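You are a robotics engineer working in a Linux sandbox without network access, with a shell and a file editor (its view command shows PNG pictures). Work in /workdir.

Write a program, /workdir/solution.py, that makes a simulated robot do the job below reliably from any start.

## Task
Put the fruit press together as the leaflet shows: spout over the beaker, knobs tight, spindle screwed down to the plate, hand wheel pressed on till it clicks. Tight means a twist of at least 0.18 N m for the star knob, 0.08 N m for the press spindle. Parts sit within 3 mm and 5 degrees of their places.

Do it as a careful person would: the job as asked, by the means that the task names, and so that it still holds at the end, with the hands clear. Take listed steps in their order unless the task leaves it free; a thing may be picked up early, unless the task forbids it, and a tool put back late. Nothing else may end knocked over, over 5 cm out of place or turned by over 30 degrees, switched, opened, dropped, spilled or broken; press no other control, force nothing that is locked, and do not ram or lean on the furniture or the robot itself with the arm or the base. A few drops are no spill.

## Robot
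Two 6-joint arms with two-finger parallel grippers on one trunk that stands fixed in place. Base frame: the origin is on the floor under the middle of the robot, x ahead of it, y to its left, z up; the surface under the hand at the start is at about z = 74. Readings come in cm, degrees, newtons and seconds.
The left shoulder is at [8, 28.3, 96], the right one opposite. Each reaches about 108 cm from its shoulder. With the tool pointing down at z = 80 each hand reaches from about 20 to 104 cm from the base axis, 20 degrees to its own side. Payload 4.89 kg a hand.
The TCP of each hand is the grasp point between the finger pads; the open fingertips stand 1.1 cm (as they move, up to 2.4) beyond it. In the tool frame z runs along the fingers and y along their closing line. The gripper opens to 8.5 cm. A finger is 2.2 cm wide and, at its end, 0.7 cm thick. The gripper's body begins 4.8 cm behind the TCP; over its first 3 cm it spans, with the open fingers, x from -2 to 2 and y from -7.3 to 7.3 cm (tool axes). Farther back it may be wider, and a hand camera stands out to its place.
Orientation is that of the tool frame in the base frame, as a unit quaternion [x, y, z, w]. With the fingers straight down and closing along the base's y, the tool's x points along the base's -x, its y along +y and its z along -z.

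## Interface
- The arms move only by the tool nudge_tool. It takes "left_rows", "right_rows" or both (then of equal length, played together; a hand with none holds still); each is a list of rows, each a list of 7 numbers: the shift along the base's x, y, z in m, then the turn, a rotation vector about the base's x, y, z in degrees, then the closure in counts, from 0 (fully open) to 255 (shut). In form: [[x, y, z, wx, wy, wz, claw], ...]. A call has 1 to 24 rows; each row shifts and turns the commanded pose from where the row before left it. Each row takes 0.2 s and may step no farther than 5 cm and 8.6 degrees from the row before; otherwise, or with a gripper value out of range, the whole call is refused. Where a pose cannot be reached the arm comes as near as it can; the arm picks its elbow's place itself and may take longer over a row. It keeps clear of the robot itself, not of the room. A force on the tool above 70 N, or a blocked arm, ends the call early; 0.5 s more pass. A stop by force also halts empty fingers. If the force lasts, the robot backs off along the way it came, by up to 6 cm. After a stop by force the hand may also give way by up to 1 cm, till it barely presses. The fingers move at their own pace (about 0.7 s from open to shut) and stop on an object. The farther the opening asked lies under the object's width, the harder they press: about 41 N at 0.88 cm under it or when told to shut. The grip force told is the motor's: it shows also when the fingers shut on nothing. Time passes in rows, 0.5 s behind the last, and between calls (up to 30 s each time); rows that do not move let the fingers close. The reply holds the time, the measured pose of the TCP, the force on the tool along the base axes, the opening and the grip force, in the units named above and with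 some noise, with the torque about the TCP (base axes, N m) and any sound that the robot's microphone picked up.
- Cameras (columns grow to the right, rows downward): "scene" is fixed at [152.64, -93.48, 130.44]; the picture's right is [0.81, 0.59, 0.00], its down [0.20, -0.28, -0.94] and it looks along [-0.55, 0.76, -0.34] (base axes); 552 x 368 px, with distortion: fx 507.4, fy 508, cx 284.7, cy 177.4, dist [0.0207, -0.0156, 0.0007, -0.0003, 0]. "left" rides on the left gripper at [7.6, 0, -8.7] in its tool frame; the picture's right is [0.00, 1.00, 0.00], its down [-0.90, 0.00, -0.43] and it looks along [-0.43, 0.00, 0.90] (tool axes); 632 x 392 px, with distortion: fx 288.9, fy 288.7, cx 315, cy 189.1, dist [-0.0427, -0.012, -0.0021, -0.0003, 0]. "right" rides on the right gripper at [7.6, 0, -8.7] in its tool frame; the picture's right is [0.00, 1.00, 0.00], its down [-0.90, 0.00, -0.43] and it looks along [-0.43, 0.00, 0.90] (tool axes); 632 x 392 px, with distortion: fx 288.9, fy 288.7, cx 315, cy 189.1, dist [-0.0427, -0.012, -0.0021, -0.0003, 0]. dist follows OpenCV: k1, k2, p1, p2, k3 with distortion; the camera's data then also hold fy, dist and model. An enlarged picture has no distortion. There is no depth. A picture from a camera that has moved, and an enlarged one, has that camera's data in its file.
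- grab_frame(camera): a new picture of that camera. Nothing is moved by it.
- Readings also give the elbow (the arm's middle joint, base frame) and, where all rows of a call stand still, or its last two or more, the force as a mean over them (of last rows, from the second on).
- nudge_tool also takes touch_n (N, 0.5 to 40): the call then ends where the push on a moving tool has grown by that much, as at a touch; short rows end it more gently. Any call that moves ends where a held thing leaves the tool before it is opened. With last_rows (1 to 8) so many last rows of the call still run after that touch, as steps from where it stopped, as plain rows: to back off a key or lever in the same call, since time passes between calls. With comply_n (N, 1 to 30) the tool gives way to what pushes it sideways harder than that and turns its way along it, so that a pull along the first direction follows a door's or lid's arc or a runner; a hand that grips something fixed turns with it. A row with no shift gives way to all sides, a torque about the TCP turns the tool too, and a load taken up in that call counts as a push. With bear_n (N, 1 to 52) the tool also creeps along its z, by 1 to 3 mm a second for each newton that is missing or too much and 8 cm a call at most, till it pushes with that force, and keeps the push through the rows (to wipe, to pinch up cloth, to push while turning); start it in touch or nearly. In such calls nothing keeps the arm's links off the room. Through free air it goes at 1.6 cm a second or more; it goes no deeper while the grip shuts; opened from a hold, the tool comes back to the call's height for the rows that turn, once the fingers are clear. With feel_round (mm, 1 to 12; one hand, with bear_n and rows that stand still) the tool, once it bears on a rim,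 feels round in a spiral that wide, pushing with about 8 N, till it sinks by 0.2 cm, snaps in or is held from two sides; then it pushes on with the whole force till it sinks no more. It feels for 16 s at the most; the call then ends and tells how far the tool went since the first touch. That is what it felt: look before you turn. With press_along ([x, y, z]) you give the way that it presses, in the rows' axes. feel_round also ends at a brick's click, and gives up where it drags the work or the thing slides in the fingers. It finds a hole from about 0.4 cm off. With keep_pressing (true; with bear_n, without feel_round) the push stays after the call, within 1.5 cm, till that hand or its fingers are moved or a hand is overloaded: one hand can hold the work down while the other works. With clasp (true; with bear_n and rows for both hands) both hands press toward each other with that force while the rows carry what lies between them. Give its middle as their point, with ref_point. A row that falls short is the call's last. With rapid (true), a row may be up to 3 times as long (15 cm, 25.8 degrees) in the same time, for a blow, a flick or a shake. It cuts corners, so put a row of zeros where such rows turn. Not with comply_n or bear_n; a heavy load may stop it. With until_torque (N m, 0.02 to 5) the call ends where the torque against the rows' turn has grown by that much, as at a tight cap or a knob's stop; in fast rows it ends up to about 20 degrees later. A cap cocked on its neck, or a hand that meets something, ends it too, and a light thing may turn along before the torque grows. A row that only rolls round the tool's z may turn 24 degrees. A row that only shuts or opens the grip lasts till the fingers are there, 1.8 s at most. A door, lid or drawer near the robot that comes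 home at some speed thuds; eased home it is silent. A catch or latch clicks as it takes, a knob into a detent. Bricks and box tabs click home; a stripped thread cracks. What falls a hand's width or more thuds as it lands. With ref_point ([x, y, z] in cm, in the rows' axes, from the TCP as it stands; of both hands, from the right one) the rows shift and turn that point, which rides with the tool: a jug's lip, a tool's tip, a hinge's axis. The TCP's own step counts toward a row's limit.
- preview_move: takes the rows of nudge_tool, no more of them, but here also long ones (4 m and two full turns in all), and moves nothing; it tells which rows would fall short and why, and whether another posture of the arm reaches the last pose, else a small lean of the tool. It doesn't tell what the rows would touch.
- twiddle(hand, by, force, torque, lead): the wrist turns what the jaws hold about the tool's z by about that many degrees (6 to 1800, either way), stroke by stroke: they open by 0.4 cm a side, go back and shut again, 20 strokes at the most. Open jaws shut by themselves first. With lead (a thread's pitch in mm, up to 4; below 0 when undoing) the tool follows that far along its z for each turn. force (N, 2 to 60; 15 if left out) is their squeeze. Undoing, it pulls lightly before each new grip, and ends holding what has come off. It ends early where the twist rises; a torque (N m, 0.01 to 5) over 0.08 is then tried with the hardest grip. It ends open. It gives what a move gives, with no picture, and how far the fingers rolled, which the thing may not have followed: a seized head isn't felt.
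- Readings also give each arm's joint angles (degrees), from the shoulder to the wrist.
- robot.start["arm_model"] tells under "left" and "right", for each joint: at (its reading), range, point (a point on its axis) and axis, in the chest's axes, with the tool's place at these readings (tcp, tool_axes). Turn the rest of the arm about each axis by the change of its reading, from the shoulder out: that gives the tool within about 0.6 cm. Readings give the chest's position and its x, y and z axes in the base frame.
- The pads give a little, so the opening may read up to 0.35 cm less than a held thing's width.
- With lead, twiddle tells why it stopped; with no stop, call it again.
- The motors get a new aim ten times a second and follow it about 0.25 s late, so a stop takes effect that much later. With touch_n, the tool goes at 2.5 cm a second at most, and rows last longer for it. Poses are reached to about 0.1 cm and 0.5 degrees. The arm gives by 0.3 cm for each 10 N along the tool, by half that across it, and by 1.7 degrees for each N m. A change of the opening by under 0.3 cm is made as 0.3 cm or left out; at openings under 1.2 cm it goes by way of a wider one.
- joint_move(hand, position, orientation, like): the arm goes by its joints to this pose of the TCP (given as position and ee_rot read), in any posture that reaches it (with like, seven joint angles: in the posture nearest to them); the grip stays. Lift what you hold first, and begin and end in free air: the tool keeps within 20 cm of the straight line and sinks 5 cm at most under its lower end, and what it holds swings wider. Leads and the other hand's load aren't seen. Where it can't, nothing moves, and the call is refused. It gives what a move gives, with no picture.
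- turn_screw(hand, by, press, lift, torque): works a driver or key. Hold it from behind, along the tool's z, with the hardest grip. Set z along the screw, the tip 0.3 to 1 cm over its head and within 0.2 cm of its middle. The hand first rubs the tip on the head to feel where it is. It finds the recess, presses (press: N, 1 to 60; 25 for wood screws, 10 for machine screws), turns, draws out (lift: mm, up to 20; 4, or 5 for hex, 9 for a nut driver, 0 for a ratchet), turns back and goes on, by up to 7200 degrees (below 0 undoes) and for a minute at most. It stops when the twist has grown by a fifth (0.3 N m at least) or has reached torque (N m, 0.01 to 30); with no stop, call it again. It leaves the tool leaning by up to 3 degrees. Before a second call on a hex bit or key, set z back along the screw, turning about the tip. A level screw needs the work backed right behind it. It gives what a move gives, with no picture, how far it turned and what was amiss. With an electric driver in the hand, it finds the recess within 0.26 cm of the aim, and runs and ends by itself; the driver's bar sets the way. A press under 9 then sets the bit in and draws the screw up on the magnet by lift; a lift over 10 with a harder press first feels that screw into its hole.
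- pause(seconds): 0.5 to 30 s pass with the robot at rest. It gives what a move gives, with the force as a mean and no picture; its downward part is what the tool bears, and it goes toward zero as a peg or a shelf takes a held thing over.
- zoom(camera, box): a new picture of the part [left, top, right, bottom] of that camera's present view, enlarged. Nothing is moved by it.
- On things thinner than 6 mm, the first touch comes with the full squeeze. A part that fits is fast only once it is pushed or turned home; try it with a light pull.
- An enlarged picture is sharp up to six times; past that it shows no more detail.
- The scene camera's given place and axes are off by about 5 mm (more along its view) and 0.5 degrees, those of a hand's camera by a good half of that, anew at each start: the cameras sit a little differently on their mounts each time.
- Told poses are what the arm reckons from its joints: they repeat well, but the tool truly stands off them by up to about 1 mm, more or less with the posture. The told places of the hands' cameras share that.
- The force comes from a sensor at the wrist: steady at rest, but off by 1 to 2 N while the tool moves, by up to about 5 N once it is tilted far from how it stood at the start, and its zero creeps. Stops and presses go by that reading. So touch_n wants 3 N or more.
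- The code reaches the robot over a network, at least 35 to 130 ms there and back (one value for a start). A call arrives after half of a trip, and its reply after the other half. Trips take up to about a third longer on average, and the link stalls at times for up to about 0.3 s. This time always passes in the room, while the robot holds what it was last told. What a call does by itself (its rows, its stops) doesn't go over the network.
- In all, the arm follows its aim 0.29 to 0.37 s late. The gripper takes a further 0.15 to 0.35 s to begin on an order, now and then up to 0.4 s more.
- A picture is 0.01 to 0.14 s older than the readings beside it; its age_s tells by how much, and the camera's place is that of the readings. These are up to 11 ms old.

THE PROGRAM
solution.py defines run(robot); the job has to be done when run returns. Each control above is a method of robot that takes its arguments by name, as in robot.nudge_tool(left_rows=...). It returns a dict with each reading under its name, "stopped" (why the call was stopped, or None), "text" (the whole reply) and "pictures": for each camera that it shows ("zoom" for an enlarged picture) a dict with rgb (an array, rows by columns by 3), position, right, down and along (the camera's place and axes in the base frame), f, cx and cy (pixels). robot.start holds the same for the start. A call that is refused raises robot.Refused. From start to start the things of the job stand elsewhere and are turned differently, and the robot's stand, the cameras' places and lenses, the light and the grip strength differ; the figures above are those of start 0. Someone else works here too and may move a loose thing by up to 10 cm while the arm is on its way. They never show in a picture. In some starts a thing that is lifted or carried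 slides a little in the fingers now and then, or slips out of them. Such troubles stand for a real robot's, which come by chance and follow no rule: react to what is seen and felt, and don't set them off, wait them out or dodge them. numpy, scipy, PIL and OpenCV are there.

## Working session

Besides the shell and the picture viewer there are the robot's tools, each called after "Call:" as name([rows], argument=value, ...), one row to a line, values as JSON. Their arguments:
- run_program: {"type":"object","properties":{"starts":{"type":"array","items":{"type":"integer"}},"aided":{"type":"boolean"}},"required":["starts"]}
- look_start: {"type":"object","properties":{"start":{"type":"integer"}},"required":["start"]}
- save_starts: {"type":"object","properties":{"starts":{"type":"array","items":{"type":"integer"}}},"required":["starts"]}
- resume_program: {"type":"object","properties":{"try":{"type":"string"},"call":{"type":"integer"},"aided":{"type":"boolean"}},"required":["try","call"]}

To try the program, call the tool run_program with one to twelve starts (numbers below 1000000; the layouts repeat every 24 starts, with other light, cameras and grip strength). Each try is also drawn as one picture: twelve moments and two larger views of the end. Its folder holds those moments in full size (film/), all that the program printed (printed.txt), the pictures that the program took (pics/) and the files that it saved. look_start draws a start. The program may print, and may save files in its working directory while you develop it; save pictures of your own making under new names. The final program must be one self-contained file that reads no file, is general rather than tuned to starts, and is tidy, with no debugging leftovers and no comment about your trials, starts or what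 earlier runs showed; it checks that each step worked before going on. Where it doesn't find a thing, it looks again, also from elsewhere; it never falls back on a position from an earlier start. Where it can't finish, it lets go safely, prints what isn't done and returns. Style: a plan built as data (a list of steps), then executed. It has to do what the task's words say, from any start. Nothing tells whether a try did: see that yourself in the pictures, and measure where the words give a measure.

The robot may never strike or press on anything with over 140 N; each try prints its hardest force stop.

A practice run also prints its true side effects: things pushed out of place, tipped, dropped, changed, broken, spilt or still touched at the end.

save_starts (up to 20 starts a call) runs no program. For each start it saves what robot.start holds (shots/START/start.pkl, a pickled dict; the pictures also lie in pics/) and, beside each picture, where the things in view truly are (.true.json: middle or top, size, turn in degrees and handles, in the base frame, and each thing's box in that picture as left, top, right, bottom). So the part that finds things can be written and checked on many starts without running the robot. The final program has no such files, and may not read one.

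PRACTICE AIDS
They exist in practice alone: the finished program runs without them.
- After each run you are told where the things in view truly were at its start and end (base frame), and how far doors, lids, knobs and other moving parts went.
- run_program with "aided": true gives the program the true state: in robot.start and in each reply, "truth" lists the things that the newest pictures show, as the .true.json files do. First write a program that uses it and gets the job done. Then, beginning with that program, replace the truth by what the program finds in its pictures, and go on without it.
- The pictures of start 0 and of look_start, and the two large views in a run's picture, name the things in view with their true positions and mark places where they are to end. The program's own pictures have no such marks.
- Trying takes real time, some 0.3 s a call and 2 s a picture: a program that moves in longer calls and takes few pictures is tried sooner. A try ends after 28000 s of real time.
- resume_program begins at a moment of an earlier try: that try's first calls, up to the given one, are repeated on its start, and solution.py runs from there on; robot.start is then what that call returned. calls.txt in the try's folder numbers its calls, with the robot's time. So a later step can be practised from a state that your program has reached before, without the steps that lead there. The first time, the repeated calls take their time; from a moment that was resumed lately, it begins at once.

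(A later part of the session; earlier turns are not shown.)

```bash
cd /workdir && cat src/70_job.py exp/hooks.py
```

```text
# ---------------------------------------------------------------- handling parts

IN_HAND = (0.6, 0.2, 0.4, 1, 8, 3)
RELAY_COST = 10


def nearest_alike(kind, goal, pose):
    """The goal, turned about its axis as near to the pose as the part's symmetry allows."""
    yaw = yaw_of(inv(goal) @ pose)
    return goal @ turn(Z, yaw if kind.period < 180 else yaw - wrap(yaw, kind.period))


class Fitter(Bench):
    """Takes parts up and puts them down."""

    def __init__(self, robot):
        super().__init__(robot)
        self.hand = self.held = self.grip = None
        self.shunned = []

    def station(self, name, pose, rise=LIFT, watched=False):
        return Station(squared(KINDS[name], pose) @ KINDS[name].turns, rise, self.obstacles([name]), self.shunned, watched)

    def resting_stations(self, name, near):
        """Places and ways to put a part down, spread over the free ground."""
        kind, points = KINDS[name], []
        for point in self.free_spots(name):
            if all(norm(point - other) > 7 for other in points):
                points.append(point)
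        for point in sorted(points, key=lambda point: norm(point - near))[:6]:
            for tilt in kind.rests:
                for yaw in range(0, 360 if tilt else kind.period, 60):
                    pose = shift(*point) @ turn(Z, yaw) @ turn(Y, tilt) @ shift(0, 0, -middle_of(kind.shape, np.eye(4))[2])
                    yield self.station(name, set_on(point[2], kind.shape, pose))

    def fetch(self, name, target):
        """Takes a part with a grip that suits the target, putting it down and taking it anew where that is easier."""
        kind = KINDS[name]
        for _ in range(3):
            if name not in self.places:
                self.take_stock([name])
            source = self.station(name, self.places[name])
            best, relay = best_transfer(kind, source, target), None
            least = min(best.cost, 100)
            if least > 2 * RELAY_COST:
                for station in self.resting_stations(name, (place_of(source.poses[0]) + place_of(target.poses[0])) / 2):
                    first = best_transfer(kind, source, station, least - RELAY_COST)
                    cost = RELAY_COST + first.cost + best_transfer(kind, station, target, least - RELAY_COST - first.cost).cost
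                    if cost < least:
                        least, best, relay = cost, first, station
            if not best.grip:
                del self.places[name]
                raise Trouble(f"the {name} cannot be gripped as it lies")
            self.pick(name, best)
            if not relay:
                return
            self.put_down([relay])
        raise Trouble(f"no grip on the {name} suits its place")

    def pick(self, name, transfer):
        hand, grip, shape = self.hands[transfer.side], transfer.grip, KINDS[name].shape
        tool = transfer.pose @ grip.pose
        self.shunned.append((hand.side, tool))
        self.park(self.hands[-hand.side])
        hand.asked = grip.width + PLAY
        self.travel(hand, backed(tool))
        if not self.still_there(name, [hand.picture()], 0.45):
            raise Moved(name)
        hand.reach_in(tool)
        hand.open_to(0)
        del self.places[name]
        self.hand, self.held = hand, name
        self.hold(grip)
        if not hand.holds(grip.width):
            self.let_go()
            raise Trouble(f"the fingers missed the {name}")
        hand.straight(shift(0, 0, LIFT) @ hand.pose)
        self.check_hold()
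        self.shunned.pop()

    def hold(self, grip):
        corners = apply(inv(grip.pose), KINDS[self.held].shape.corners)
        self.grip = grip
        self.hand.load = np.array([(*corner, 0.1, 0.6) for corner in corners[::len(corners) // 80 + 1]])

    def check_hold(self):
        if not self.hand.holds(self.grip.width):
            raise Trouble(f"the {self.held} left the fingers")

    def let_go(self):
        self.held, self.hand.load = None, NO_LOAD
        self.hand.open_to(max(self.grip.width, self.hand.gap) + PLAY)
        self.hand.straight(backed(self.hand.pose), 1.5)

    def carry(self, stations):
        """Brings the held part over the handiest pose of the stations and tells that pose."""
        poses = np.concatenate([station.poses for station in stations])
        costs = np.concatenate([station.costs(self.grip, self.hand.side) for station in stations])
        self.park(self.hands[-self.hand.side])
        index = self.go_to_best(self.hand, shift(0, 0, stations[0].rise) @ poses @ self.grip.pose, costs)
        self.check_hold()
        return poses[index]

    def put_down(self, stations):
        name = self.held
        if not stations:
            raise Trouble(f"there is no room to put the {name} down")
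        pose = self.carry(stations)
        self.hand.straight(shift(0, 0, -1) @ pose @ self.grip.pose, 0.3, touch_n=4)
        self.let_go()
        self.inspect(name, np.r_[middle_of(KINDS[name].shape, pose)[:2], TABLE])

    def measure_hold(self):
        """Sees how the held part lies in the fingers and over the press, and tells its pose."""
        hand, kind = self.hand, KINDS[self.held]
        guess = hand.pose @ inv(self.grip.pose)
        sighting = Sighting(self.watch(hand, self.held, guess), kind.shape, place_of(guess), self.things())
        self.check_hold()
        pads = hand.pose @ shift(0, 0, 1.5)
        pivoted = [pads @ turn(Y, angle) @ inv(pads) @ guess for angle in range(-24, 25, 4)]
        slid = np.array([x * hand.pose[:3, 0] + z * hand.pose[:3, 2] for x, z in itertools.product(np.arange(-1.2, 1.3, 0.2), repeat=2)])
        spins = [spin for spin in kind.spins if abs(spin) <= 30]
        found = [sighting.refined(pose, spins, IN_HAND, hand.pose) for pose in (guess, *sighting.ranked(pivoted, slid)[:3])]
        pose, score = max(found, key=lambda pair: pair[1] + 0.04 * (pair is found[0]))
        if score < 0.35:
            raise Trouble(f"the {self.held} is not seen in the fingers as it should lie")
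        self.hold(Grip(inv(pose) @ hand.pose, self.grip.width))
        return pose

    def take_hold(self, name):
        """Brings open fingers round a fitted part, as far anticlockwise as they go. Tells its pose and how far they can turn."""
        kind, pose = KINDS[name], self.places["foot"] @ self.fitted[name]
        pose = shift(*place_of(pose)) @ turn(Z, yaw_of(pose))
        side, grip, first, sweep = longest_stroke(kind, self.station(name, pose, rise=0))
        self.hand, self.grip = self.hands[side], grip
        hand, views = self.hand, []
        self.park(self.hands[-side])
        hand.asked = grip.width + PLAY
        for yaw in first - min(sweep, 180), first:
            self.travel(hand, backed(pose @ turn(Z, yaw) @ grip.pose))
            hand.rest(1)
            views.append(hand.picture())
        seen, score = Sighting(views, kind.shape, place_of(pose), self.things([name])).refined(pose, kind.spins, LEVEL)
        if score < 0.4:
            del self.fitted[name]
            raise Moved(name)
        pose = put_at(pose, place_of(seen))
        hand.reach_in(pose @ turn(Z, first) @ grip.pose)
        return hand, pose, grip, sweep

    def recover(self, trouble):
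        """Frees the hands after a trouble, so that the step can begin anew."""
        if self.held:
            self.hand.rest(4)
            if not self.hand.holds(self.grip.width):
                self.held, self.hand.load = None, NO_LOAD
        for hand in self.hands.values():
            if hand.way_out is not None and not self.held:
                hand.open_to(hand.gap + PLAY * (hand.asked < hand.gap - 0.1))
                hand.straight(hand.way_out, touch_n=10)
        if self.held:
            self.put_down(list(self.resting_stations(self.held, place_of(self.hand.pose))))
        if isinstance(trouble, Moved):
            self.places.pop(trouble.name, None)
        if "foot" not in self.places and self.calibrated:
            self.take_stock([])


# ---------------------------------------------------------------- the steps

@dataclass
class Find:
    """Find the foot and all parts."""

    def __str__(self):
        return "find the parts"

    def do(self, fitter):
        fitter.take_stock(PARTS)


@dataclass
class Fit:
    """Set a part at its place on the foot, coming from rise above it. It may catch on something from entry above it."""

    part: str
    at: tuple
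    entry: float
    rise: float
    centred_on: str = None

    def __str__(self):
        return f"fit the {self.part}"

    def seat(self, fitter):
        aside = place_of(fitter.fitted[self.centred_on]) * [1, 1, 0] if self.centred_on else 0 * Z
        return fitter.places["foot"] @ shift(*(self.at + aside))

    def do(self, fitter):
        fitter.fetch(self.part, fitter.station(self.part, self.seat(fitter), self.rise, watched=True))
        fitter.carry([fitter.station(self.part, self.seat(fitter), self.rise, watched=True)])
        self.line_up(fitter)
        if not any(self.lower(fitter) for _ in range(3)):
            raise Trouble(f"the {self.part} does not go in")
        pose = fitter.hand.pose @ inv(fitter.grip.pose)
        fitter.let_go()
        self.check(fitter, pose)

    def line_up(self, fitter):
        """Brings the part, as it is seen, just over its seat. Tells the tool's pose at the seat, and by how much it was off."""
        pose = fitter.measure_hold()
        hand, home = fitter.hand, nearest_alike(KINDS[self.part], self.seat(fitter), pose)
        off = norm((place_of(home) - place_of(pose))[:2]) + tilt_of(pose) / 20
        height = pose[2, 3] - home[2, 3]
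        if height > self.entry + 2:
            hand.straight(shift(0, 0, height) @ home @ fitter.grip.pose)
        hand.straight(shift(0, 0, self.entry + 0.8) @ home @ fitter.grip.pose, touch_n=6)
        return home @ fitter.grip.pose, off

    def lower(self, fitter):
        """Lowers the part into its seat, feeling for it if it catches, and tells whether it is in."""
        hand = fitter.hand
        for _ in range(3):
            home, off = self.line_up(fitter)
            if off < 0.25:
                break
        hand.straight(shift(0, 0, -0.5) @ home, 0.2, touch_n=4)
        if hand.pose[2, 3] > home[2, 3] + 0.3:
            hand.rest(2, bear_n=8, feel_round=4, press_along=[0, 0, -1])
        fitter.check_hold()
        if hand.pose[2, 3] > home[2, 3] + 0.3:
            hand.straight(shift(0, 0, 1) @ hand.pose)
            return False
        return True

    def check(self, fitter, guess):
        kind = KINDS[self.part]
        sighting = Sighting(fitter.watch(fitter.hand, self.part, guess), kind.shape, place_of(guess), fitter.things())
        seat = nearest_alike(kind, self.seat(fitter), guess)
        found = [sighting.refined(seat, kind.spins, spread) for spread in (NEAR_BY, ANY_WAY)]
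        pose, score = max(found, key=likeliness)
        way, rotation = difference(nearest_alike(kind, seat, pose), pose)
        if score < 0.4:
            raise Trouble(f"the {self.part} is not seen at its place")
        if norm(way[:2]) > 0.27 or abs(way[2]) > 0.4 or norm(rotation) > 4:
            fitter.places[self.part] = pose
            raise Trouble(f"the {self.part} sits {norm(way):.2f} cm and {norm(rotation):.0f} degrees off its place")
        fitter.fitted[self.part] = inv(fitter.places["foot"]) @ pose


@dataclass
class Screw:
    """Turn a part clockwise, stroke by stroke, till it takes the torque. It gets tight after about so many turns."""

    part: str
    pitch: float
    turns: float
    torque: float

    def __str__(self):
        return f"screw the {self.part} tight"

    def do(self, fitter):
        hand, axis, grip, sweep = fitter.take_hold(self.part)
        turned = 0.0
        while turned < 360 * (self.turns + 3):
            free = 360 * (self.turns - 0.3) - turned
            angle = min(sweep, free) if free > 10 else sweep
            hand.open_to(grip.width - 0.3)
            start = hand.pose
            stopped = hand.wind(place_of(axis), angle, self.pitch * angle / 360, ROW_ROLL if free > 10 else 3, until_torque=0.1)
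            log('STROKE',turned,angle,wrap(yaw_of(start)-yaw_of(hand.pose)))
            if stopped:
                hand.open_to(0)
                for i in range(14):
                    hand.rest(3);log('TQ',round(yaw_of(hand.pose),2),hand.torque,hand.robot.last.get('heard'));hand.wind(place_of(axis),1,0,1)
                    if abs(hand.torque[2])>1.2: break
                break
            turned += angle
            hand.open_to(grip.width + PLAY / 2)
            hand.wind(place_of(axis), -angle, 0, ROW_ROLL)
        fitter.let_go()


PLAN = [
    Find(),
    Fit("beaker", (0, RING_Y, 1.2), entry=0.3, rise=5),
    Fit("pan", (0, 0, 4.3), entry=0.5, rise=14),
    Fit("basket", (0, 0, 5.4), entry=1.6, rise=13),
    Fit("plate", (0, 0, 10.0), entry=2.4, rise=8, centred_on="basket"),
    Fit("beam", (0, 0, 14.0), entry=2.4, rise=6),
    Fit("first knob", (POST_X, 0, 16.1), entry=0.3, rise=3),
    Screw("first knob", pitch=0.125, turns=6, torque=0.3),
    Fit("second knob", (-POST_X, 0, 16.1), entry=0.3, rise=3),
    Fit("spindle", (0, 0, 14.4), entry=1.0, rise=4),
    Screw("spindle", pitch=0.18, turns=6, torque=0.14),
]
ATTEMPTS = 5


def attempt(step, fitter):
    """Does a step, beginning anew after a trouble, and tells whether it got done."""
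    trouble = None
    for _ in range(ATTEMPTS):
        try:
            if trouble:
                fitter.recover(trouble)
            step.do(fitter)
            return True
        except Trouble as new_trouble:
            trouble = new_trouble
            print(f"{step}: {trouble}")
    return False


def run(robot):
    fitter = Fitter(robot)
    for index, step in enumerate(PLAN):
        if not attempt(step, fitter):
            print("Not done:", "; ".join(map(str, PLAN[index:])))
            return
    print("The fruit press is put together.")

# ================= DEV HOOKS
import pickle,time,traceback,glob,os,builtins
np.set_printoptions(precision=2,suppress=True,linewidth=200)
LOG=open('log.txt','w');CLOCK=[0,0];T0=time.time()
def log(*a): builtins.print(f'[{CLOCK[1]} {CLOCK[0]:.0f}s]',*a,file=LOG,flush=True)
def print(*a): log('PRINT',*a);builtins.print(*[str(x)[:130] for x in a])
TNAMES={'fruit press foot':'foot','juice beaker':'beaker','juice pan':'pan','press basket':'basket','pressing plate':'plate','cross beam':'beam','star knob':'knob','press spindle':'spindle','hand wheel':'wheel','fruit press leaflet':'leaflet','press beam board':'wide board','press basket board':'narrow board'}
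MID={'foot':(0,-3.3,8.2),'beaker':(0,0,1.7),'pan':(0,-1.6,1.35),'basket':(0,0,3.5),'plate':(0,0,1.6),'beam':(0,0,.7),'knob':(0,0,1.05),'spindle':(0,0,4.05),'wheel':(0,0,1.4),'wide board':(0,0,1.6),'narrow board':(0,0,.4),'leaflet':(0,0,13.3)}
TRUTH={};SHOTS=[];STATE={}
def ds(p): return f"{place_of(p)} y{yaw_of(p):.1f} t{tilt_of(p):.1f}"
def terr(n,p):
    c=apply(p,np.array(MID[n]))
    if not TRUTH.get(n): return ''
    t=min(TRUTH[n],key=lambda t:norm(c-t['centre']))
    return f"ERR {c-t['centre']} truetilt {t['tilt']}"+(f" dyaw {wrap(yaw_of(p)-t['yaw'],180):.1f}" if n in('foot','pan','beam') else '')
class Spy:
    def __init__(s,robot): s.r=robot;s.start=robot.start
    def __getattr__(s,n):
        def f(**k):
            r=getattr(s.r,n)(**k);s.last=r;CLOCK[1]+=1;CLOCK[0]=r.get('clock',CLOCK[0])
            new={}
            for t in r.get('truth') or []:
                if t['name'] in TNAMES: new.setdefault(TNAMES[t['name']],[]).append(t)
            TRUTH.update(new)
            if n=='preview_move' and 'every row is in reach' not in r['text']: log('PREVIEW',r['text'][:400])
            if n in('nudge_tool','twiddle'):
                h=k.get('hand') or ('left' if 'left_rows' in k else 'right');o={a:b for a,b in k.items() if 'rows' not in a}
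                ex=[l[:230] for l in r['text'].split('\n') if not any(l.startswith(w) for w in ['left_','right_','chest','clock','left joints','right joints'])]
                log('  .',h[0],len(k.get(h+'_rows',[])),o or '',np.array(r[h+'_position']),'g',r[h+'_finger_gap'],round(r[h+'_grip_force']),'F',np.array(r[h+'_wrist_force']),'M',np.array(r[h+'_ft_torque']),'q',r[h+'_joint angles'][3],r[h+'_joint angles'][6],*ex)
            return r
        return f
def name_of(shape): return next((n for n,s in SHAPES.items() if s.walls is shape.walls),'?')
DEPTH=[0]
def overlay(views,shape,pose,screens,tag):
    ims=[]
    for v in views[:2]:
        im=np.clip(v.rgb,0,255).astype(np.uint8)[...,::-1].copy();t=Trace(v,shape,pose,.1,screens)
        for p,k in zip(v.project(apply(pose,t.points))[0],t.hits(pose)): cv2.circle(im,tuple(int(a) for a in np.round(p*16)),14,(0,255,0) if k>.5 else (255,0,255),-1,cv2.LINE_AA,4)
        ims.append(cv2.resize(im,(int(im.shape[1]*392/im.shape[0]),392)))
    cv2.imwrite(f'o{CLOCK[1]:04d}_{tag}.jpg'.replace(' ','_'),np.hstack(ims))
_fit=fit
def fit(views,shape,guess,spread,farthest,screens=(),axes=np.eye(4)):
    p,s=_fit(views,shape,guess,spread,farthest,screens,axes)
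    if not DEPTH[0]:
        n=name_of(shape);log('  fit',n,len(views),'sc %.2f'%s,'moved',*difference(guess,p),terr(n,p))
        k=(CLOCK[1],n)
        if len(views)<3 and s>STATE.get(k,-1) and spread is not CAMERA_DOUBT and (n!='foot' or s<.5): STATE[k]=s;overlay(views,shape,p,screens,n)
    return p,s
_resting=Sighting.resting
def resting(self,kind,spot):
    DEPTH[0]+=1;p,s=_resting(self,kind,spot);DEPTH[0]-=1;log('  settle',kind.name,'sc %.2f'%s,ds(p),terr(kind.name,p))
    if len(self.views)<3: overlay(self.views,self.shape,p,self.screens,'settle_'+kind.name)
    return p,s
Sighting.resting=resting
_calibrate=calibrate
def calibrate(*a):
    r=_calibrate(*a);log('calibrate',*difference(np.eye(4),r[0]),terr('foot',r[1]),round(r[2],2));return r
def traced(cls,name):
    f=getattr(cls,name)
    def g(self,*a,**k):
        log(name,*[x if isinstance(x,str) else f'cost {x.cost:.1f} side {x.side} pitch {180-tilt_of(x.grip.pose):.0f} w {x.grip.width} gc {x.grip.cost:.1f}' if isinstance(x,Transfer) else '' for x in a]);return f(self,*a,**k)
    setattr(cls,name,g)
for c,ns in ((Bench,'take_stock inspect'),(Fitter,'fetch pick carry put_down let_go recover take_hold'),(Fit,'lower check')):
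    for n in ns.split():
        if hasattr(c,n): traced(c,n)
_picture=Hand.picture
def picture(self,*a):
    v=_picture(self,*a);p=self.robot.last['pictures']['zoom'];F=STATE['fitter']
    pickle.dump(dict(pic=dict(p,rgb=cv2.imencode('.png',p['rgb'])[1]),cam=self.name,truth=dict(TRUTH),**snapshot(F)),open(f'v{CLOCK[1]:04d}.pkl','wb'));return v
Hand.picture=picture
def snapshot(F):
    return dict(places=dict(F.places),fitted=dict(F.fitted),held=F.held,grip=F.grip and vars(F.grip),side=F.hand and F.hand.side,calibrated=F.calibrated,call=CLOCK[1],clock=CLOCK[0],
                hands={s:{k:v for k,v in vars(h).items() if k not in('robot','lens')} for s,h in F.hands.items()})
_attempt=attempt
def attempt(step,fitter):
    STATE['fitter']=fitter;fitter.hands[1].read(fitter.hands[1].robot.pause(seconds=0.5))
    log('=====',step,'real %.0f cpu %.0f'%(time.time()-T0,time.process_time()))
    pickle.dump(dict(snapshot(fitter),step=str(step)),open(f"state{CLOCK[1]:04d}.pkl",'wb'))
    return _attempt(step,fitter)
_run=run;_init=Fitter.__init__
def run(robot):
    robot=Spy(robot)
    if robot.start.get('clock',0)>0:
        S=[pickle.load(open(f,'rb')) for f in sorted(glob.glob('/workdir/runs/*/state*.pkl'))[::-1]]
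        S=min(S,key=lambda s:abs(s['clock']-robot.start['clock'])+sum(norm(place_of(h['pose'])-robot.start[h['name']+'_position']) for h in s['hands'].values()))
        CLOCK[:]=S['clock'],S['call'];log('RESUME',S['step'],robot.start['clock'])
        del PLAN[:[str(p) for p in PLAN].index(globals().get('FIRST') or S['step'])]
        def init(self,robot):
            _init(self,robot);self.places,self.fitted,self.calibrated=S['places'],S['fitted'],S['calibrated'];self.hand=self.hands.get(S['side'])
            for s,h in self.hands.items(): vars(h).update({k:v for k,v in S['hands'][s].items() if k in('mount','parked','asked')})
        Fitter.__init__=init
    try: _run(robot)
    except Exception: log(traceback.format_exc());builtins.print(traceback.format_exc()[-400:])
    log('END real %.0f cpu %.0f'%(time.time()-T0,time.process_time()))
```

```bash
cd /workdir && cat src/30_vision.py src/35_search.py
```

```text
# ---------------------------------------------------------------- fitting shapes to pictures

ANY_WAY = (1, 1, 1, 20, 20, 20)
LEVEL = (1, 1, 1, 0.02, 0.02, 20)


def contrast(a, b):
    return (a - b) / (a + b + 12)


TINTS = {
    "red": lambda r, g, b: 1.5 * contrast(r, g),
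    "wood": lambda r, g, b: contrast(r, b),
    "brass": lambda r, g, b: contrast(g, b),
    "steel": lambda r, g, b: contrast(b, r),
    "blue": lambda r, g, b: contrast(b, r),
    "dark": lambda r, g, b: -0.7 * np.log(np.maximum(r, b) + 12),
}


class View:
    """An undistorted picture, the pose of its camera and the (shape, pose) pairs that hide things in it."""

    def __init__(self, picture, mount=np.eye(4), screens=()):
        self.rgb = cv2.GaussianBlur(picture["rgb"].astype(np.float32), (0, 0), 0.8)
        self.f, self.centre = picture["f"], np.array([picture["cx"], picture["cy"]])
        self.size = np.array(self.rgb.shape[1::-1])
        axes = np.array([picture["right"], picture["down"], picture["along"]]).T
        self.told = shift(*picture["position"]) @ turn(Rotation.from_matrix(axes).as_rotvec(degrees=True))
        self.pose = self.told @ mount
        self.screens = list(screens)

    def project(self, points):
        """Pixels and depths of points."""
        local = (points - place_of(self.pose)) @ self.pose[:3, :3]
        depth = np.maximum(local[..., 2], 1e-3)
        return self.centre + self.f * local[..., :2] / depth[..., None], depth

    def frame(self, point, radius):
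        """The box in the picture round a ball."""
        pixel, depth = self.project(point)
        half = self.f * radius / depth
        pixel = np.clip(pixel, 20, self.size - 20)
        return np.r_[np.maximum(pixel - half, 0), np.minimum(pixel + half, self.size)]

    def shows(self, pixels, margin=3):
        return ((pixels >= margin) & (pixels < self.size - margin)).all(-1)

    def sample(self, pixels):
        pixels = pixels.astype(np.float32)
        return cv2.remap(self.rgb, pixels[..., 0], pixels[..., 1], cv2.INTER_LINEAR, borderMode=cv2.BORDER_REPLICATE)

    def hidden(self, points, screens=()):
        return Shape(members=[*self.screens, *screens]).blocks(points, place_of(self.pose))

    def open_pixels(self, screens):
        """Which pixels look down to the table past all screens."""
        pixels = np.stack(np.meshgrid(*(np.arange(2, size, 4) for size in self.size)), -1)
        rays = np.dstack([(pixels - self.centre) / self.f, np.ones(pixels.shape[:2])]) @ self.pose[:3, :3].T
        points = place_of(self.pose) + rays * (TABLE + 0.5 - self.pose[2, 3]) / np.minimum(rays[..., 2:], -0.05)
        hidden = self.hidden(points.reshape(-1, 3), screens).reshape(pixels.shape[:2])
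        return cv2.resize(ndimage.binary_dilation(hidden).astype(np.uint8), self.size, interpolation=cv2.INTER_NEAREST) == 0


class Trace:
    """The visible edge points of a posed shape, each paired with an edge in the picture within reach."""

    def __init__(self, view, shape, pose, reach, screens=()):
        eye = apply(inv(pose), place_of(view.pose))
        points, across, walls = (np.concatenate(column) for column in zip(*shape.edges(eye)))
        pixels, depth = view.project(apply(pose, points))
        beside = apply(pose, points + 0.05 * across + 0.1 * unit(eye - points))
        shown = view.shows(pixels) & (depth > 3) & ~view.hidden(beside, [(shape, pose), *screens])
        self.view, self.points, self.walls = view, points[shown], walls[shown]
        self.normals = unit(view.project(beside[shown])[0] - pixels[shown])
        self.scale = depth[shown] / view.f
        self.targets, self.strength = pixels[shown], np.zeros(shown.sum())
        if reach and shown.any():
            self.search(reach)

    def search(self, reach):
        span = np.maximum(reach / self.scale, 2.5)[:, None]
        steps = np.arange(-int(np.median(span)) - 3, int(np.median(span)) + 4)
        profile = self.view.sample(self.targets[:, None] + steps[:, None] * self.normals[:, None])
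        slope = norm(np.gradient(np.log(profile + 25), axis=1), axis=2)
        for wall in set(self.walls):
            if wall.colour:
                own = self.walls == wall
                slope[own] = -np.gradient(TINTS[wall.colour](*np.moveaxis(profile[own], 2, 0)), axis=1)
        before, middle, after = slope[:, :-2], slope[:, 1:-1], slope[:, 2:]
        peak = np.where((middle >= before) & (middle > after) & (middle > 0.012), middle, 0)
        strength = peak / (peak + 0.03)
        best = np.arange(len(peak)), np.argmax(strength * np.exp(-(steps[1:-1] / span) ** 2), axis=1)
        bend = np.minimum(before[best] - 2 * middle[best] + after[best], -1e-6)
        offset = steps[1:-1][best[1]] + np.clip((before[best] - after[best]) / (2 * bend), -0.5, 0.5)
        self.targets = self.targets + offset[:, None] * self.normals
        self.strength = strength[best]

    def errors(self, pose):
        """How far, in cm, each point lies from its edge if the shape has this pose."""
        pixels, _ = self.view.project(apply(pose, self.points))
        return ((pixels - self.targets) * self.normals).sum(1) * self.scale

    def hits(self, pose):
        near = np.exp(-(self.errors(pose) / np.maximum(0.06, 1.2 * self.scale)) ** 2)
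        return near * np.minimum(1, 2 * self.strength)


def robust_step(errors, strength, width, count, prior=None):
    """One Gauss-Newton step for errors(step), with far outliers left out and prior(step) as a weak pull."""
    def linearise(function):
        base = function(np.zeros(count))
        return np.stack([function(1e-3 * e) - base for e in np.eye(count)], 1) / 1e-3, base

    slopes, base = linearise(errors)
    weight = np.sqrt(strength) / (1 + (base / width) ** 2) / (3 * width)
    slopes, base = slopes * weight[:, None], base * weight
    if prior:
        more_slopes, more = linearise(prior)
        slopes, base = np.r_[slopes, more_slopes], np.r_[base, more]
    return -np.linalg.solve(slopes.T @ slopes + 1e-3 * np.eye(count), slopes.T @ base)


def stepped(pose, step):
    """The pose shifted by step[:3] and turned on the spot by the rotation vector step[3:]."""
    return put_at(turn(step[3:]) @ pose, place_of(pose) + step[:3])


def fit(views, shape, guess, spread, farthest, screens=(), axes=np.eye(4)):
    """The pose that lays the shape's edges on the pictures' edges, and the share of them that are met.

    spread tells how far the guess may be off, along and about the axes; farthest, how far away edges are sought.
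    """
    pose = guess
    for reach in np.geomspace(farthest, 0.08, 6 + int(4 * farthest)):
        traces = [Trace(view, shape, pose, reach, screens) for view in views]
        strength = np.concatenate([trace.strength for trace in traces])
        if len(strength) < 12:
            return pose, 0.0
        for _ in range(2):
            def errors(step):
                moved = stepped(pose, step)
                return np.concatenate([trace.errors(moved) for trace in traces])

            def prior(step):
                return ((difference(guess, pose) + step.reshape(2, 3)) @ axes[:3, :3]).ravel() / spread

            pose = stepped(pose, robust_step(errors, strength, reach / 2, 6, prior))
    return pose, float(np.concatenate([trace.hits(pose) for trace in traces]).mean())


def calibrate(views, shape, pose):
    """How the camera truly sits on its mount, and the pose of a shape on the table, from several views of it."""
    mount = np.eye(4)
    for reach in 1.6, 1.2, 0.9, 0.7, 0.5, 0.35, 0.25, 0.18, 0.12, 0.12:
        traces = [Trace(view, shape, pose, reach) for view in views]

        def errors(step):
            for view in views:
                view.pose = view.told @ stepped(mount, step[:6])
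            return np.concatenate([trace.errors(stepped(pose, step[6:])) for trace in traces])

        def prior(step):
            moved = stepped(pose, step[6:])
            return np.r_[np.concatenate(difference(np.eye(4), stepped(mount, step[:6]))) / 0.4,
                         (moved[2, 3] - TABLE) / 0.03, moved[2, :2] / 0.001]

        for _ in range(2):
            step = robust_step(errors, np.concatenate([trace.strength for trace in traces]), reach / 2, 12, prior)
            errors(step)
            mount, pose = stepped(mount, step[:6]), stepped(pose, step[6:])
    return mount, pose, float(np.concatenate([trace.hits(pose) for trace in traces]).mean())

# ---------------------------------------------------------------- finding things

# Middle and half width of log(red / green), log(green / blue) and log(brightness), against the table's white.
COLOURS = {
    "red": ((0.95, 0.04, -0.4), (0.68, 0.25, 1.3)),
    "wood": ((0.32, 0.42, -0.2), (0.17, 0.22, 0.6)),
    "brass": ((0.24, 1.2, -0.5), (0.22, 0.55, 1.0)),
    "blue": ((-0.32, -0.32, -0.4), (0.2, 0.22, 0.8)),
    "dark": ((-0.02, -0.04, -1.9), (0.25, 0.3, 1.1)),
    "grey": ((0.0, 0.0, -0.6), (0.08, 0.1, 0.42)),
    "pale": ((0.0, 0.0, 0.0), (0.14, 0.22, 0.85)),
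}


def ring(radius, height, count=12, at=(0.0, 0.0)):
    angle = np.arange(count) * 2 * np.pi / count
    return np.c_[at[0] + radius * np.cos(angle), at[1] + radius * np.sin(angle), np.full(count, height)]


def beside(outline, distance, height):
    points, normals = outline
    return np.c_[points + distance * normals, np.full(len(points), height)]


def patch(colour, outline, height, margin):
    return [(colour, beside(outline, -margin, height)), ("not " + colour, beside(outline, margin, height))]


def printed(*places):
    return apply(LEAFLET_FACE, np.c_[np.array(places), np.zeros(len(places))])


# By what a thing is picked out: the turns to try, and groups of points with the colour that each has.
MARKS = {
    "leaflet": (range(0, 360, 4), [
        ("red", printed((-14.8, 20.1), (-5, 19.8), (-2, 23.8), (5.5, 20), (15.5, 19.8), (-4, 10.6), (6, 10.6),
                        (16, 10.6), (-17, 1), (-2, 1.5), (10, 5.3), (15.5, 5.3))),
        ("pale", printed(*itertools.product((-8.7, 1.2, 8.8, 18.6), (13, 22)), (-7.5, 3), (3, 3), (7, 3), (18.5, 3)))]),
    "foot": (range(0, 360, 4), patch("red", polygon(FOOT_CORNERS, 3, 0.7), 1.0, 0.7)
             + [("not red", np.array([(x, y, 1.5) for x, y in POSTS]))]),
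    "wide board": (range(0, 360, 3), patch("blue", rectangle((-11, 11), (-15.5, 15.5), step=3, spare=1), 0.5, 0.8)
                   + [("not blue", ring(1.0, 3, 8, HOLDER))]),
    "narrow board": (range(0, 180, 3), patch("blue", rectangle((-7.5, 7.5), (-15.5, 15.5), step=3, spare=1), 0.5, 0.8)),
    "beam": (range(0, 180, 3), patch("red", rectangle((-10, 10), (-1.5, 1.5), step=2, spare=0.9), 2.6, 0.9)),
    "beaker": ([0], [("edge", ring(2.45, 3.8, 24)), ("pale", ring(2.0, 3.8)), ("grey", ring(1.2, 3.8))]),
    "pan": ([0], [("edge", ring(6.45, 3.4, 36)), ("pale", ring(4, 2)), ("not edge", ring(3, 2))]),
    "basket": ([0], [("wood", ring(5, 7.7, 24)), ("edge", ring(2.2, 5.5)), ("not wood", ring(7.5, 4))]),
    "plate": ([0], [("wood", ring(3.7, 1.6, 16)), ("not wood", ring(5.4, 1.6, 16)), ("not wood", ring(0.7, 3.8))]),
    "wheel": ([0], [("dark", ring(3.5, 1.4, 24)), ("edge", ring(2.4, 1.4, 25)), ("not dark", ring(4.9, 1.4))]),
    "knob": ([0], [("dark", ring(0.8, 2)), ("not dark", ring(2.7, 2)), ("not dark", ring(3.6, 1.4))]),
    "spindle": ([0], [("brass", ring(0.5, 2.3))]),
    "standing spindle": ([0], [("brass", ring(1.0, 7.4))]),
}


def colours_in(view):
    """How well each pixel matches each of COLOURS, and last whether it lies on an edge."""
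    light = np.log(view.rgb + 4)
    features = np.dstack([light[..., 0] - light[..., 1], light[..., 1] - light[..., 2], light.max(2)])
    some = features[::4, ::4].reshape(-1, 3)
    white = np.array([0.07, 0.13, np.percentile(some[:, 2], 85)])
    plain = some[(np.abs(some - white) < (0.15, 0.12, 0.4)).all(1)]
    if len(plain) > 200:
        white[:2] = np.median(plain[:, :2], axis=0)
    layers = [1 / (1 + (((features - white - middle) / width) ** 2).sum(2) ** 4) for middle, width in COLOURS.values()]
    slope = np.hypot(*np.gradient(np.log(view.rgb + 25), axis=(0, 1))).max(2)
    return np.dstack(layers + [slope ** 2 / (slope ** 2 + 0.025 ** 2)]).astype(np.float32)


class Chart:
    """The colours over a square of the table, pooled from several views."""

    CELL = 0.4

    def __init__(self, views, centre, half, screens=()):
        steps = np.arange(-half, half, self.CELL)
        self.cells = np.stack(np.meshgrid(centre[0] + steps, centre[1] + steps, TABLE, indexing="ij"), -1)[:, :, 0]
        self.views = [(view, colours_in(view), view.open_pixels(screens)) for view in views]
        self.layers = {}

    def layer(self, height):
        if height not in self.layers:
            total, count = 0.0, 0.15
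            for view, colours, open_pixels in self.views:
                pixels, _ = view.project(self.cells + height * Z)
                column, row = np.clip(np.round(pixels), 0, view.size - 1).astype(int).transpose(2, 0, 1)
                seen = (view.shows(pixels) & open_pixels[row, column])[..., None]
                total, count = total + seen * colours[row, column], count + seen
            self.layers[height] = dict(zip([*COLOURS, "edge"], np.moveaxis(total / count, 2, 0).astype(np.float32)))
        return self.layers[height]

    def match(self, colour, points):
        """For each cell, the share of points round it that have the colour."""
        size, total = len(self.cells), 0.0
        for x, y, z in points:
            move = np.float32([[1, 0, -y / self.CELL], [0, 1, -x / self.CELL]])
            total = total + cv2.warpAffine(self.layer(round(z, 1))[colour.split()[-1]], move, (size, size))
        return 1 - total / len(points) if colour.startswith("not") else total / len(points)

    def spots(self, name, count, floor=0):
        """The likeliest (pose, score) pairs of a thing that rests this high over the table, the best first."""
        yaws, groups = MARKS[name]
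        scores = np.array([np.prod([self.match(colour, apply(turn(Z, yaw), points + floor * Z))
                                    for colour, points in groups], axis=0) for yaw in yaws])
        best, found = scores.max(0), []
        for _ in range(count):
            cell = np.unravel_index(best.argmax(), best.shape)
            pose = shift(*(self.cells[cell] + floor * Z)) @ turn(Z, yaws[scores[:, *cell].argmax()])
            found.append((pose, float(best[cell])))
            best[norm(self.cells - self.cells[cell], axis=2) < 3] = 0
        return found


class EdgeMap:
    """How near each pixel round a place lies to an edge of each of sixteen directions."""

    DIRECTIONS = np.exp(2j * np.pi * np.arange(16) / 16).astype(np.complex64)

    def __init__(self, view, point):
        self.view, self.layers = view, {}
        self.scale = min(1.0, 9 * view.project(point)[1] / view.f)
        self.rgb = cv2.resize(view.rgb, None, fx=self.scale, fy=self.scale, interpolation=cv2.INTER_AREA)

    def layer(self, colour):
        if colour not in self.layers:
            shade = TINTS[colour](*np.moveaxis(self.rgb, 2, 0))[..., None] if colour else np.log(self.rgb + 25)
            down, right = np.gradient(shade, axis=(0, 1))
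            slopes = -(right + 1j * down)
            slope = np.take_along_axis(slopes, np.abs(slopes).argmax(2)[..., None], 2)
            agreement = (slope * self.DIRECTIONS.conj()).real / (np.abs(slope) + 1e-6)
            agreement = np.maximum(agreement, 0) if colour else np.abs(agreement)
            strength = agreement ** 8 * np.abs(slope) ** 2 / (np.abs(slope) ** 2 + 0.03 ** 2)
            self.layers[colour] = cv2.blur(cv2.dilate(strength.astype(np.float32), np.ones((3, 3))), (3, 3))
        return self.layers[colour]

    def scores(self, shape, pose, offsets, screens):
        """For each offset of the pose, how many edge points find an edge; and how many there are."""
        trace = Trace(self.view, shape, pose, 0, screens)
        every = slice(None, None, len(trace.points) // 70 + 1)
        pixels, _ = self.view.project(apply(pose, trace.points[every]) + offsets[:, None])
        column, row = np.clip(pixels * self.scale + self.scale / 2, 0, np.array(self.rgb.shape[1::-1]) - 1).astype(int).T
        way = np.round(np.arctan2(*trace.normals[every].T[::-1]) * 8 / np.pi).astype(int)[:, None]
        colours = np.array([wall.colour or "" for wall in trace.walls[every]])
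        total = np.zeros(len(offsets))
        for colour in set(colours):
            own = colours == colour
            total += self.layer(colour)[row[own], column[own], way[own]].sum(0)
        return total, len(colours)


def leanings(most, step, yaws=(0,)):
    """Turns that lean an upright thing in all directions, by up to most degrees."""
    for tilt in np.arange(0, most + 1, step):
        count = max(1, round(360 * np.sin(np.radians(tilt)) / step))
        for bearing, yaw in itertools.product(np.arange(count) * 360 / count, yaws):
            yield turn(Z, bearing) @ turn(Y, tilt) @ turn(Z, yaw - bearing)


def likeliness(found):
    """Ranks (pose, score) pairs: things stand upright more often than not."""
    pose, score = found
    return score * (1 - tilt_of(pose) / 900 + 0.06 * (tilt_of(pose) < 0.5))


def set_on(height, shape, pose):
    """The pose raised or lowered till the shape rests at a height."""
    return shift(0, 0, height - apply(pose, shape.corners)[:, 2].min()) @ pose


class Sighting:
    """Views of a thing near a point, with the screens that may hide it."""

    def __init__(self, views, shape, point, screens):
        self.views, self.shape, self.screens = views, shape, screens
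        self.maps = [EdgeMap(view, point) for view in views]

    def ranked(self, poses, offsets=np.zeros((1, 3))):
        """The poses, each at the best of the offsets, in the order of how well they meet edges."""
        found = []
        for pose in poses:
            totals, counts = zip(*(edges.scores(self.shape, pose, offsets, self.screens) for edges in self.maps))
            scores = sum(totals) / (sum(counts) + 5)
            found.append((shift(*offsets[scores.argmax()]) @ pose, scores.max()))
        return [pose for pose, _ in sorted(found, key=likeliness, reverse=True)]

    def refined(self, pose, spins, spread, axes=np.eye(4)):
        """The pose, turned about its own axis by the best of the spins and fitted, and its score."""
        pose = self.ranked([pose @ turn(Z, spin) for spin in spins])[0]
        return fit(self.views, self.shape, pose, spread, 0.4, self.screens, axes)

    def resting(self, kind, spot):
        """The pose of the thing if it rests near a spot, however it lies, and its score."""
        aside = np.arange(-1.5, 1.6, 0.3)
        offsets = np.array(list(itertools.product(aside, aside, np.arange(0, kind.perch + 0.1, 0.4))))
        poses = [spot @ lean @ shift(0, 0, -kind.middle) for lean in leanings(*kind.leanings)]
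        poses = self.ranked([set_on(spot[2, 3], self.shape, pose) for pose in poses], offsets)
        upright = [pose for pose in poses if tilt_of(pose) < 0.5]
        return max([self.refined(pose, kind.spins, ANY_WAY) for pose in poses[:6]]
                   + [self.refined(pose, kind.spins, LEVEL) for pose in upright[:2]], key=likeliness)
```

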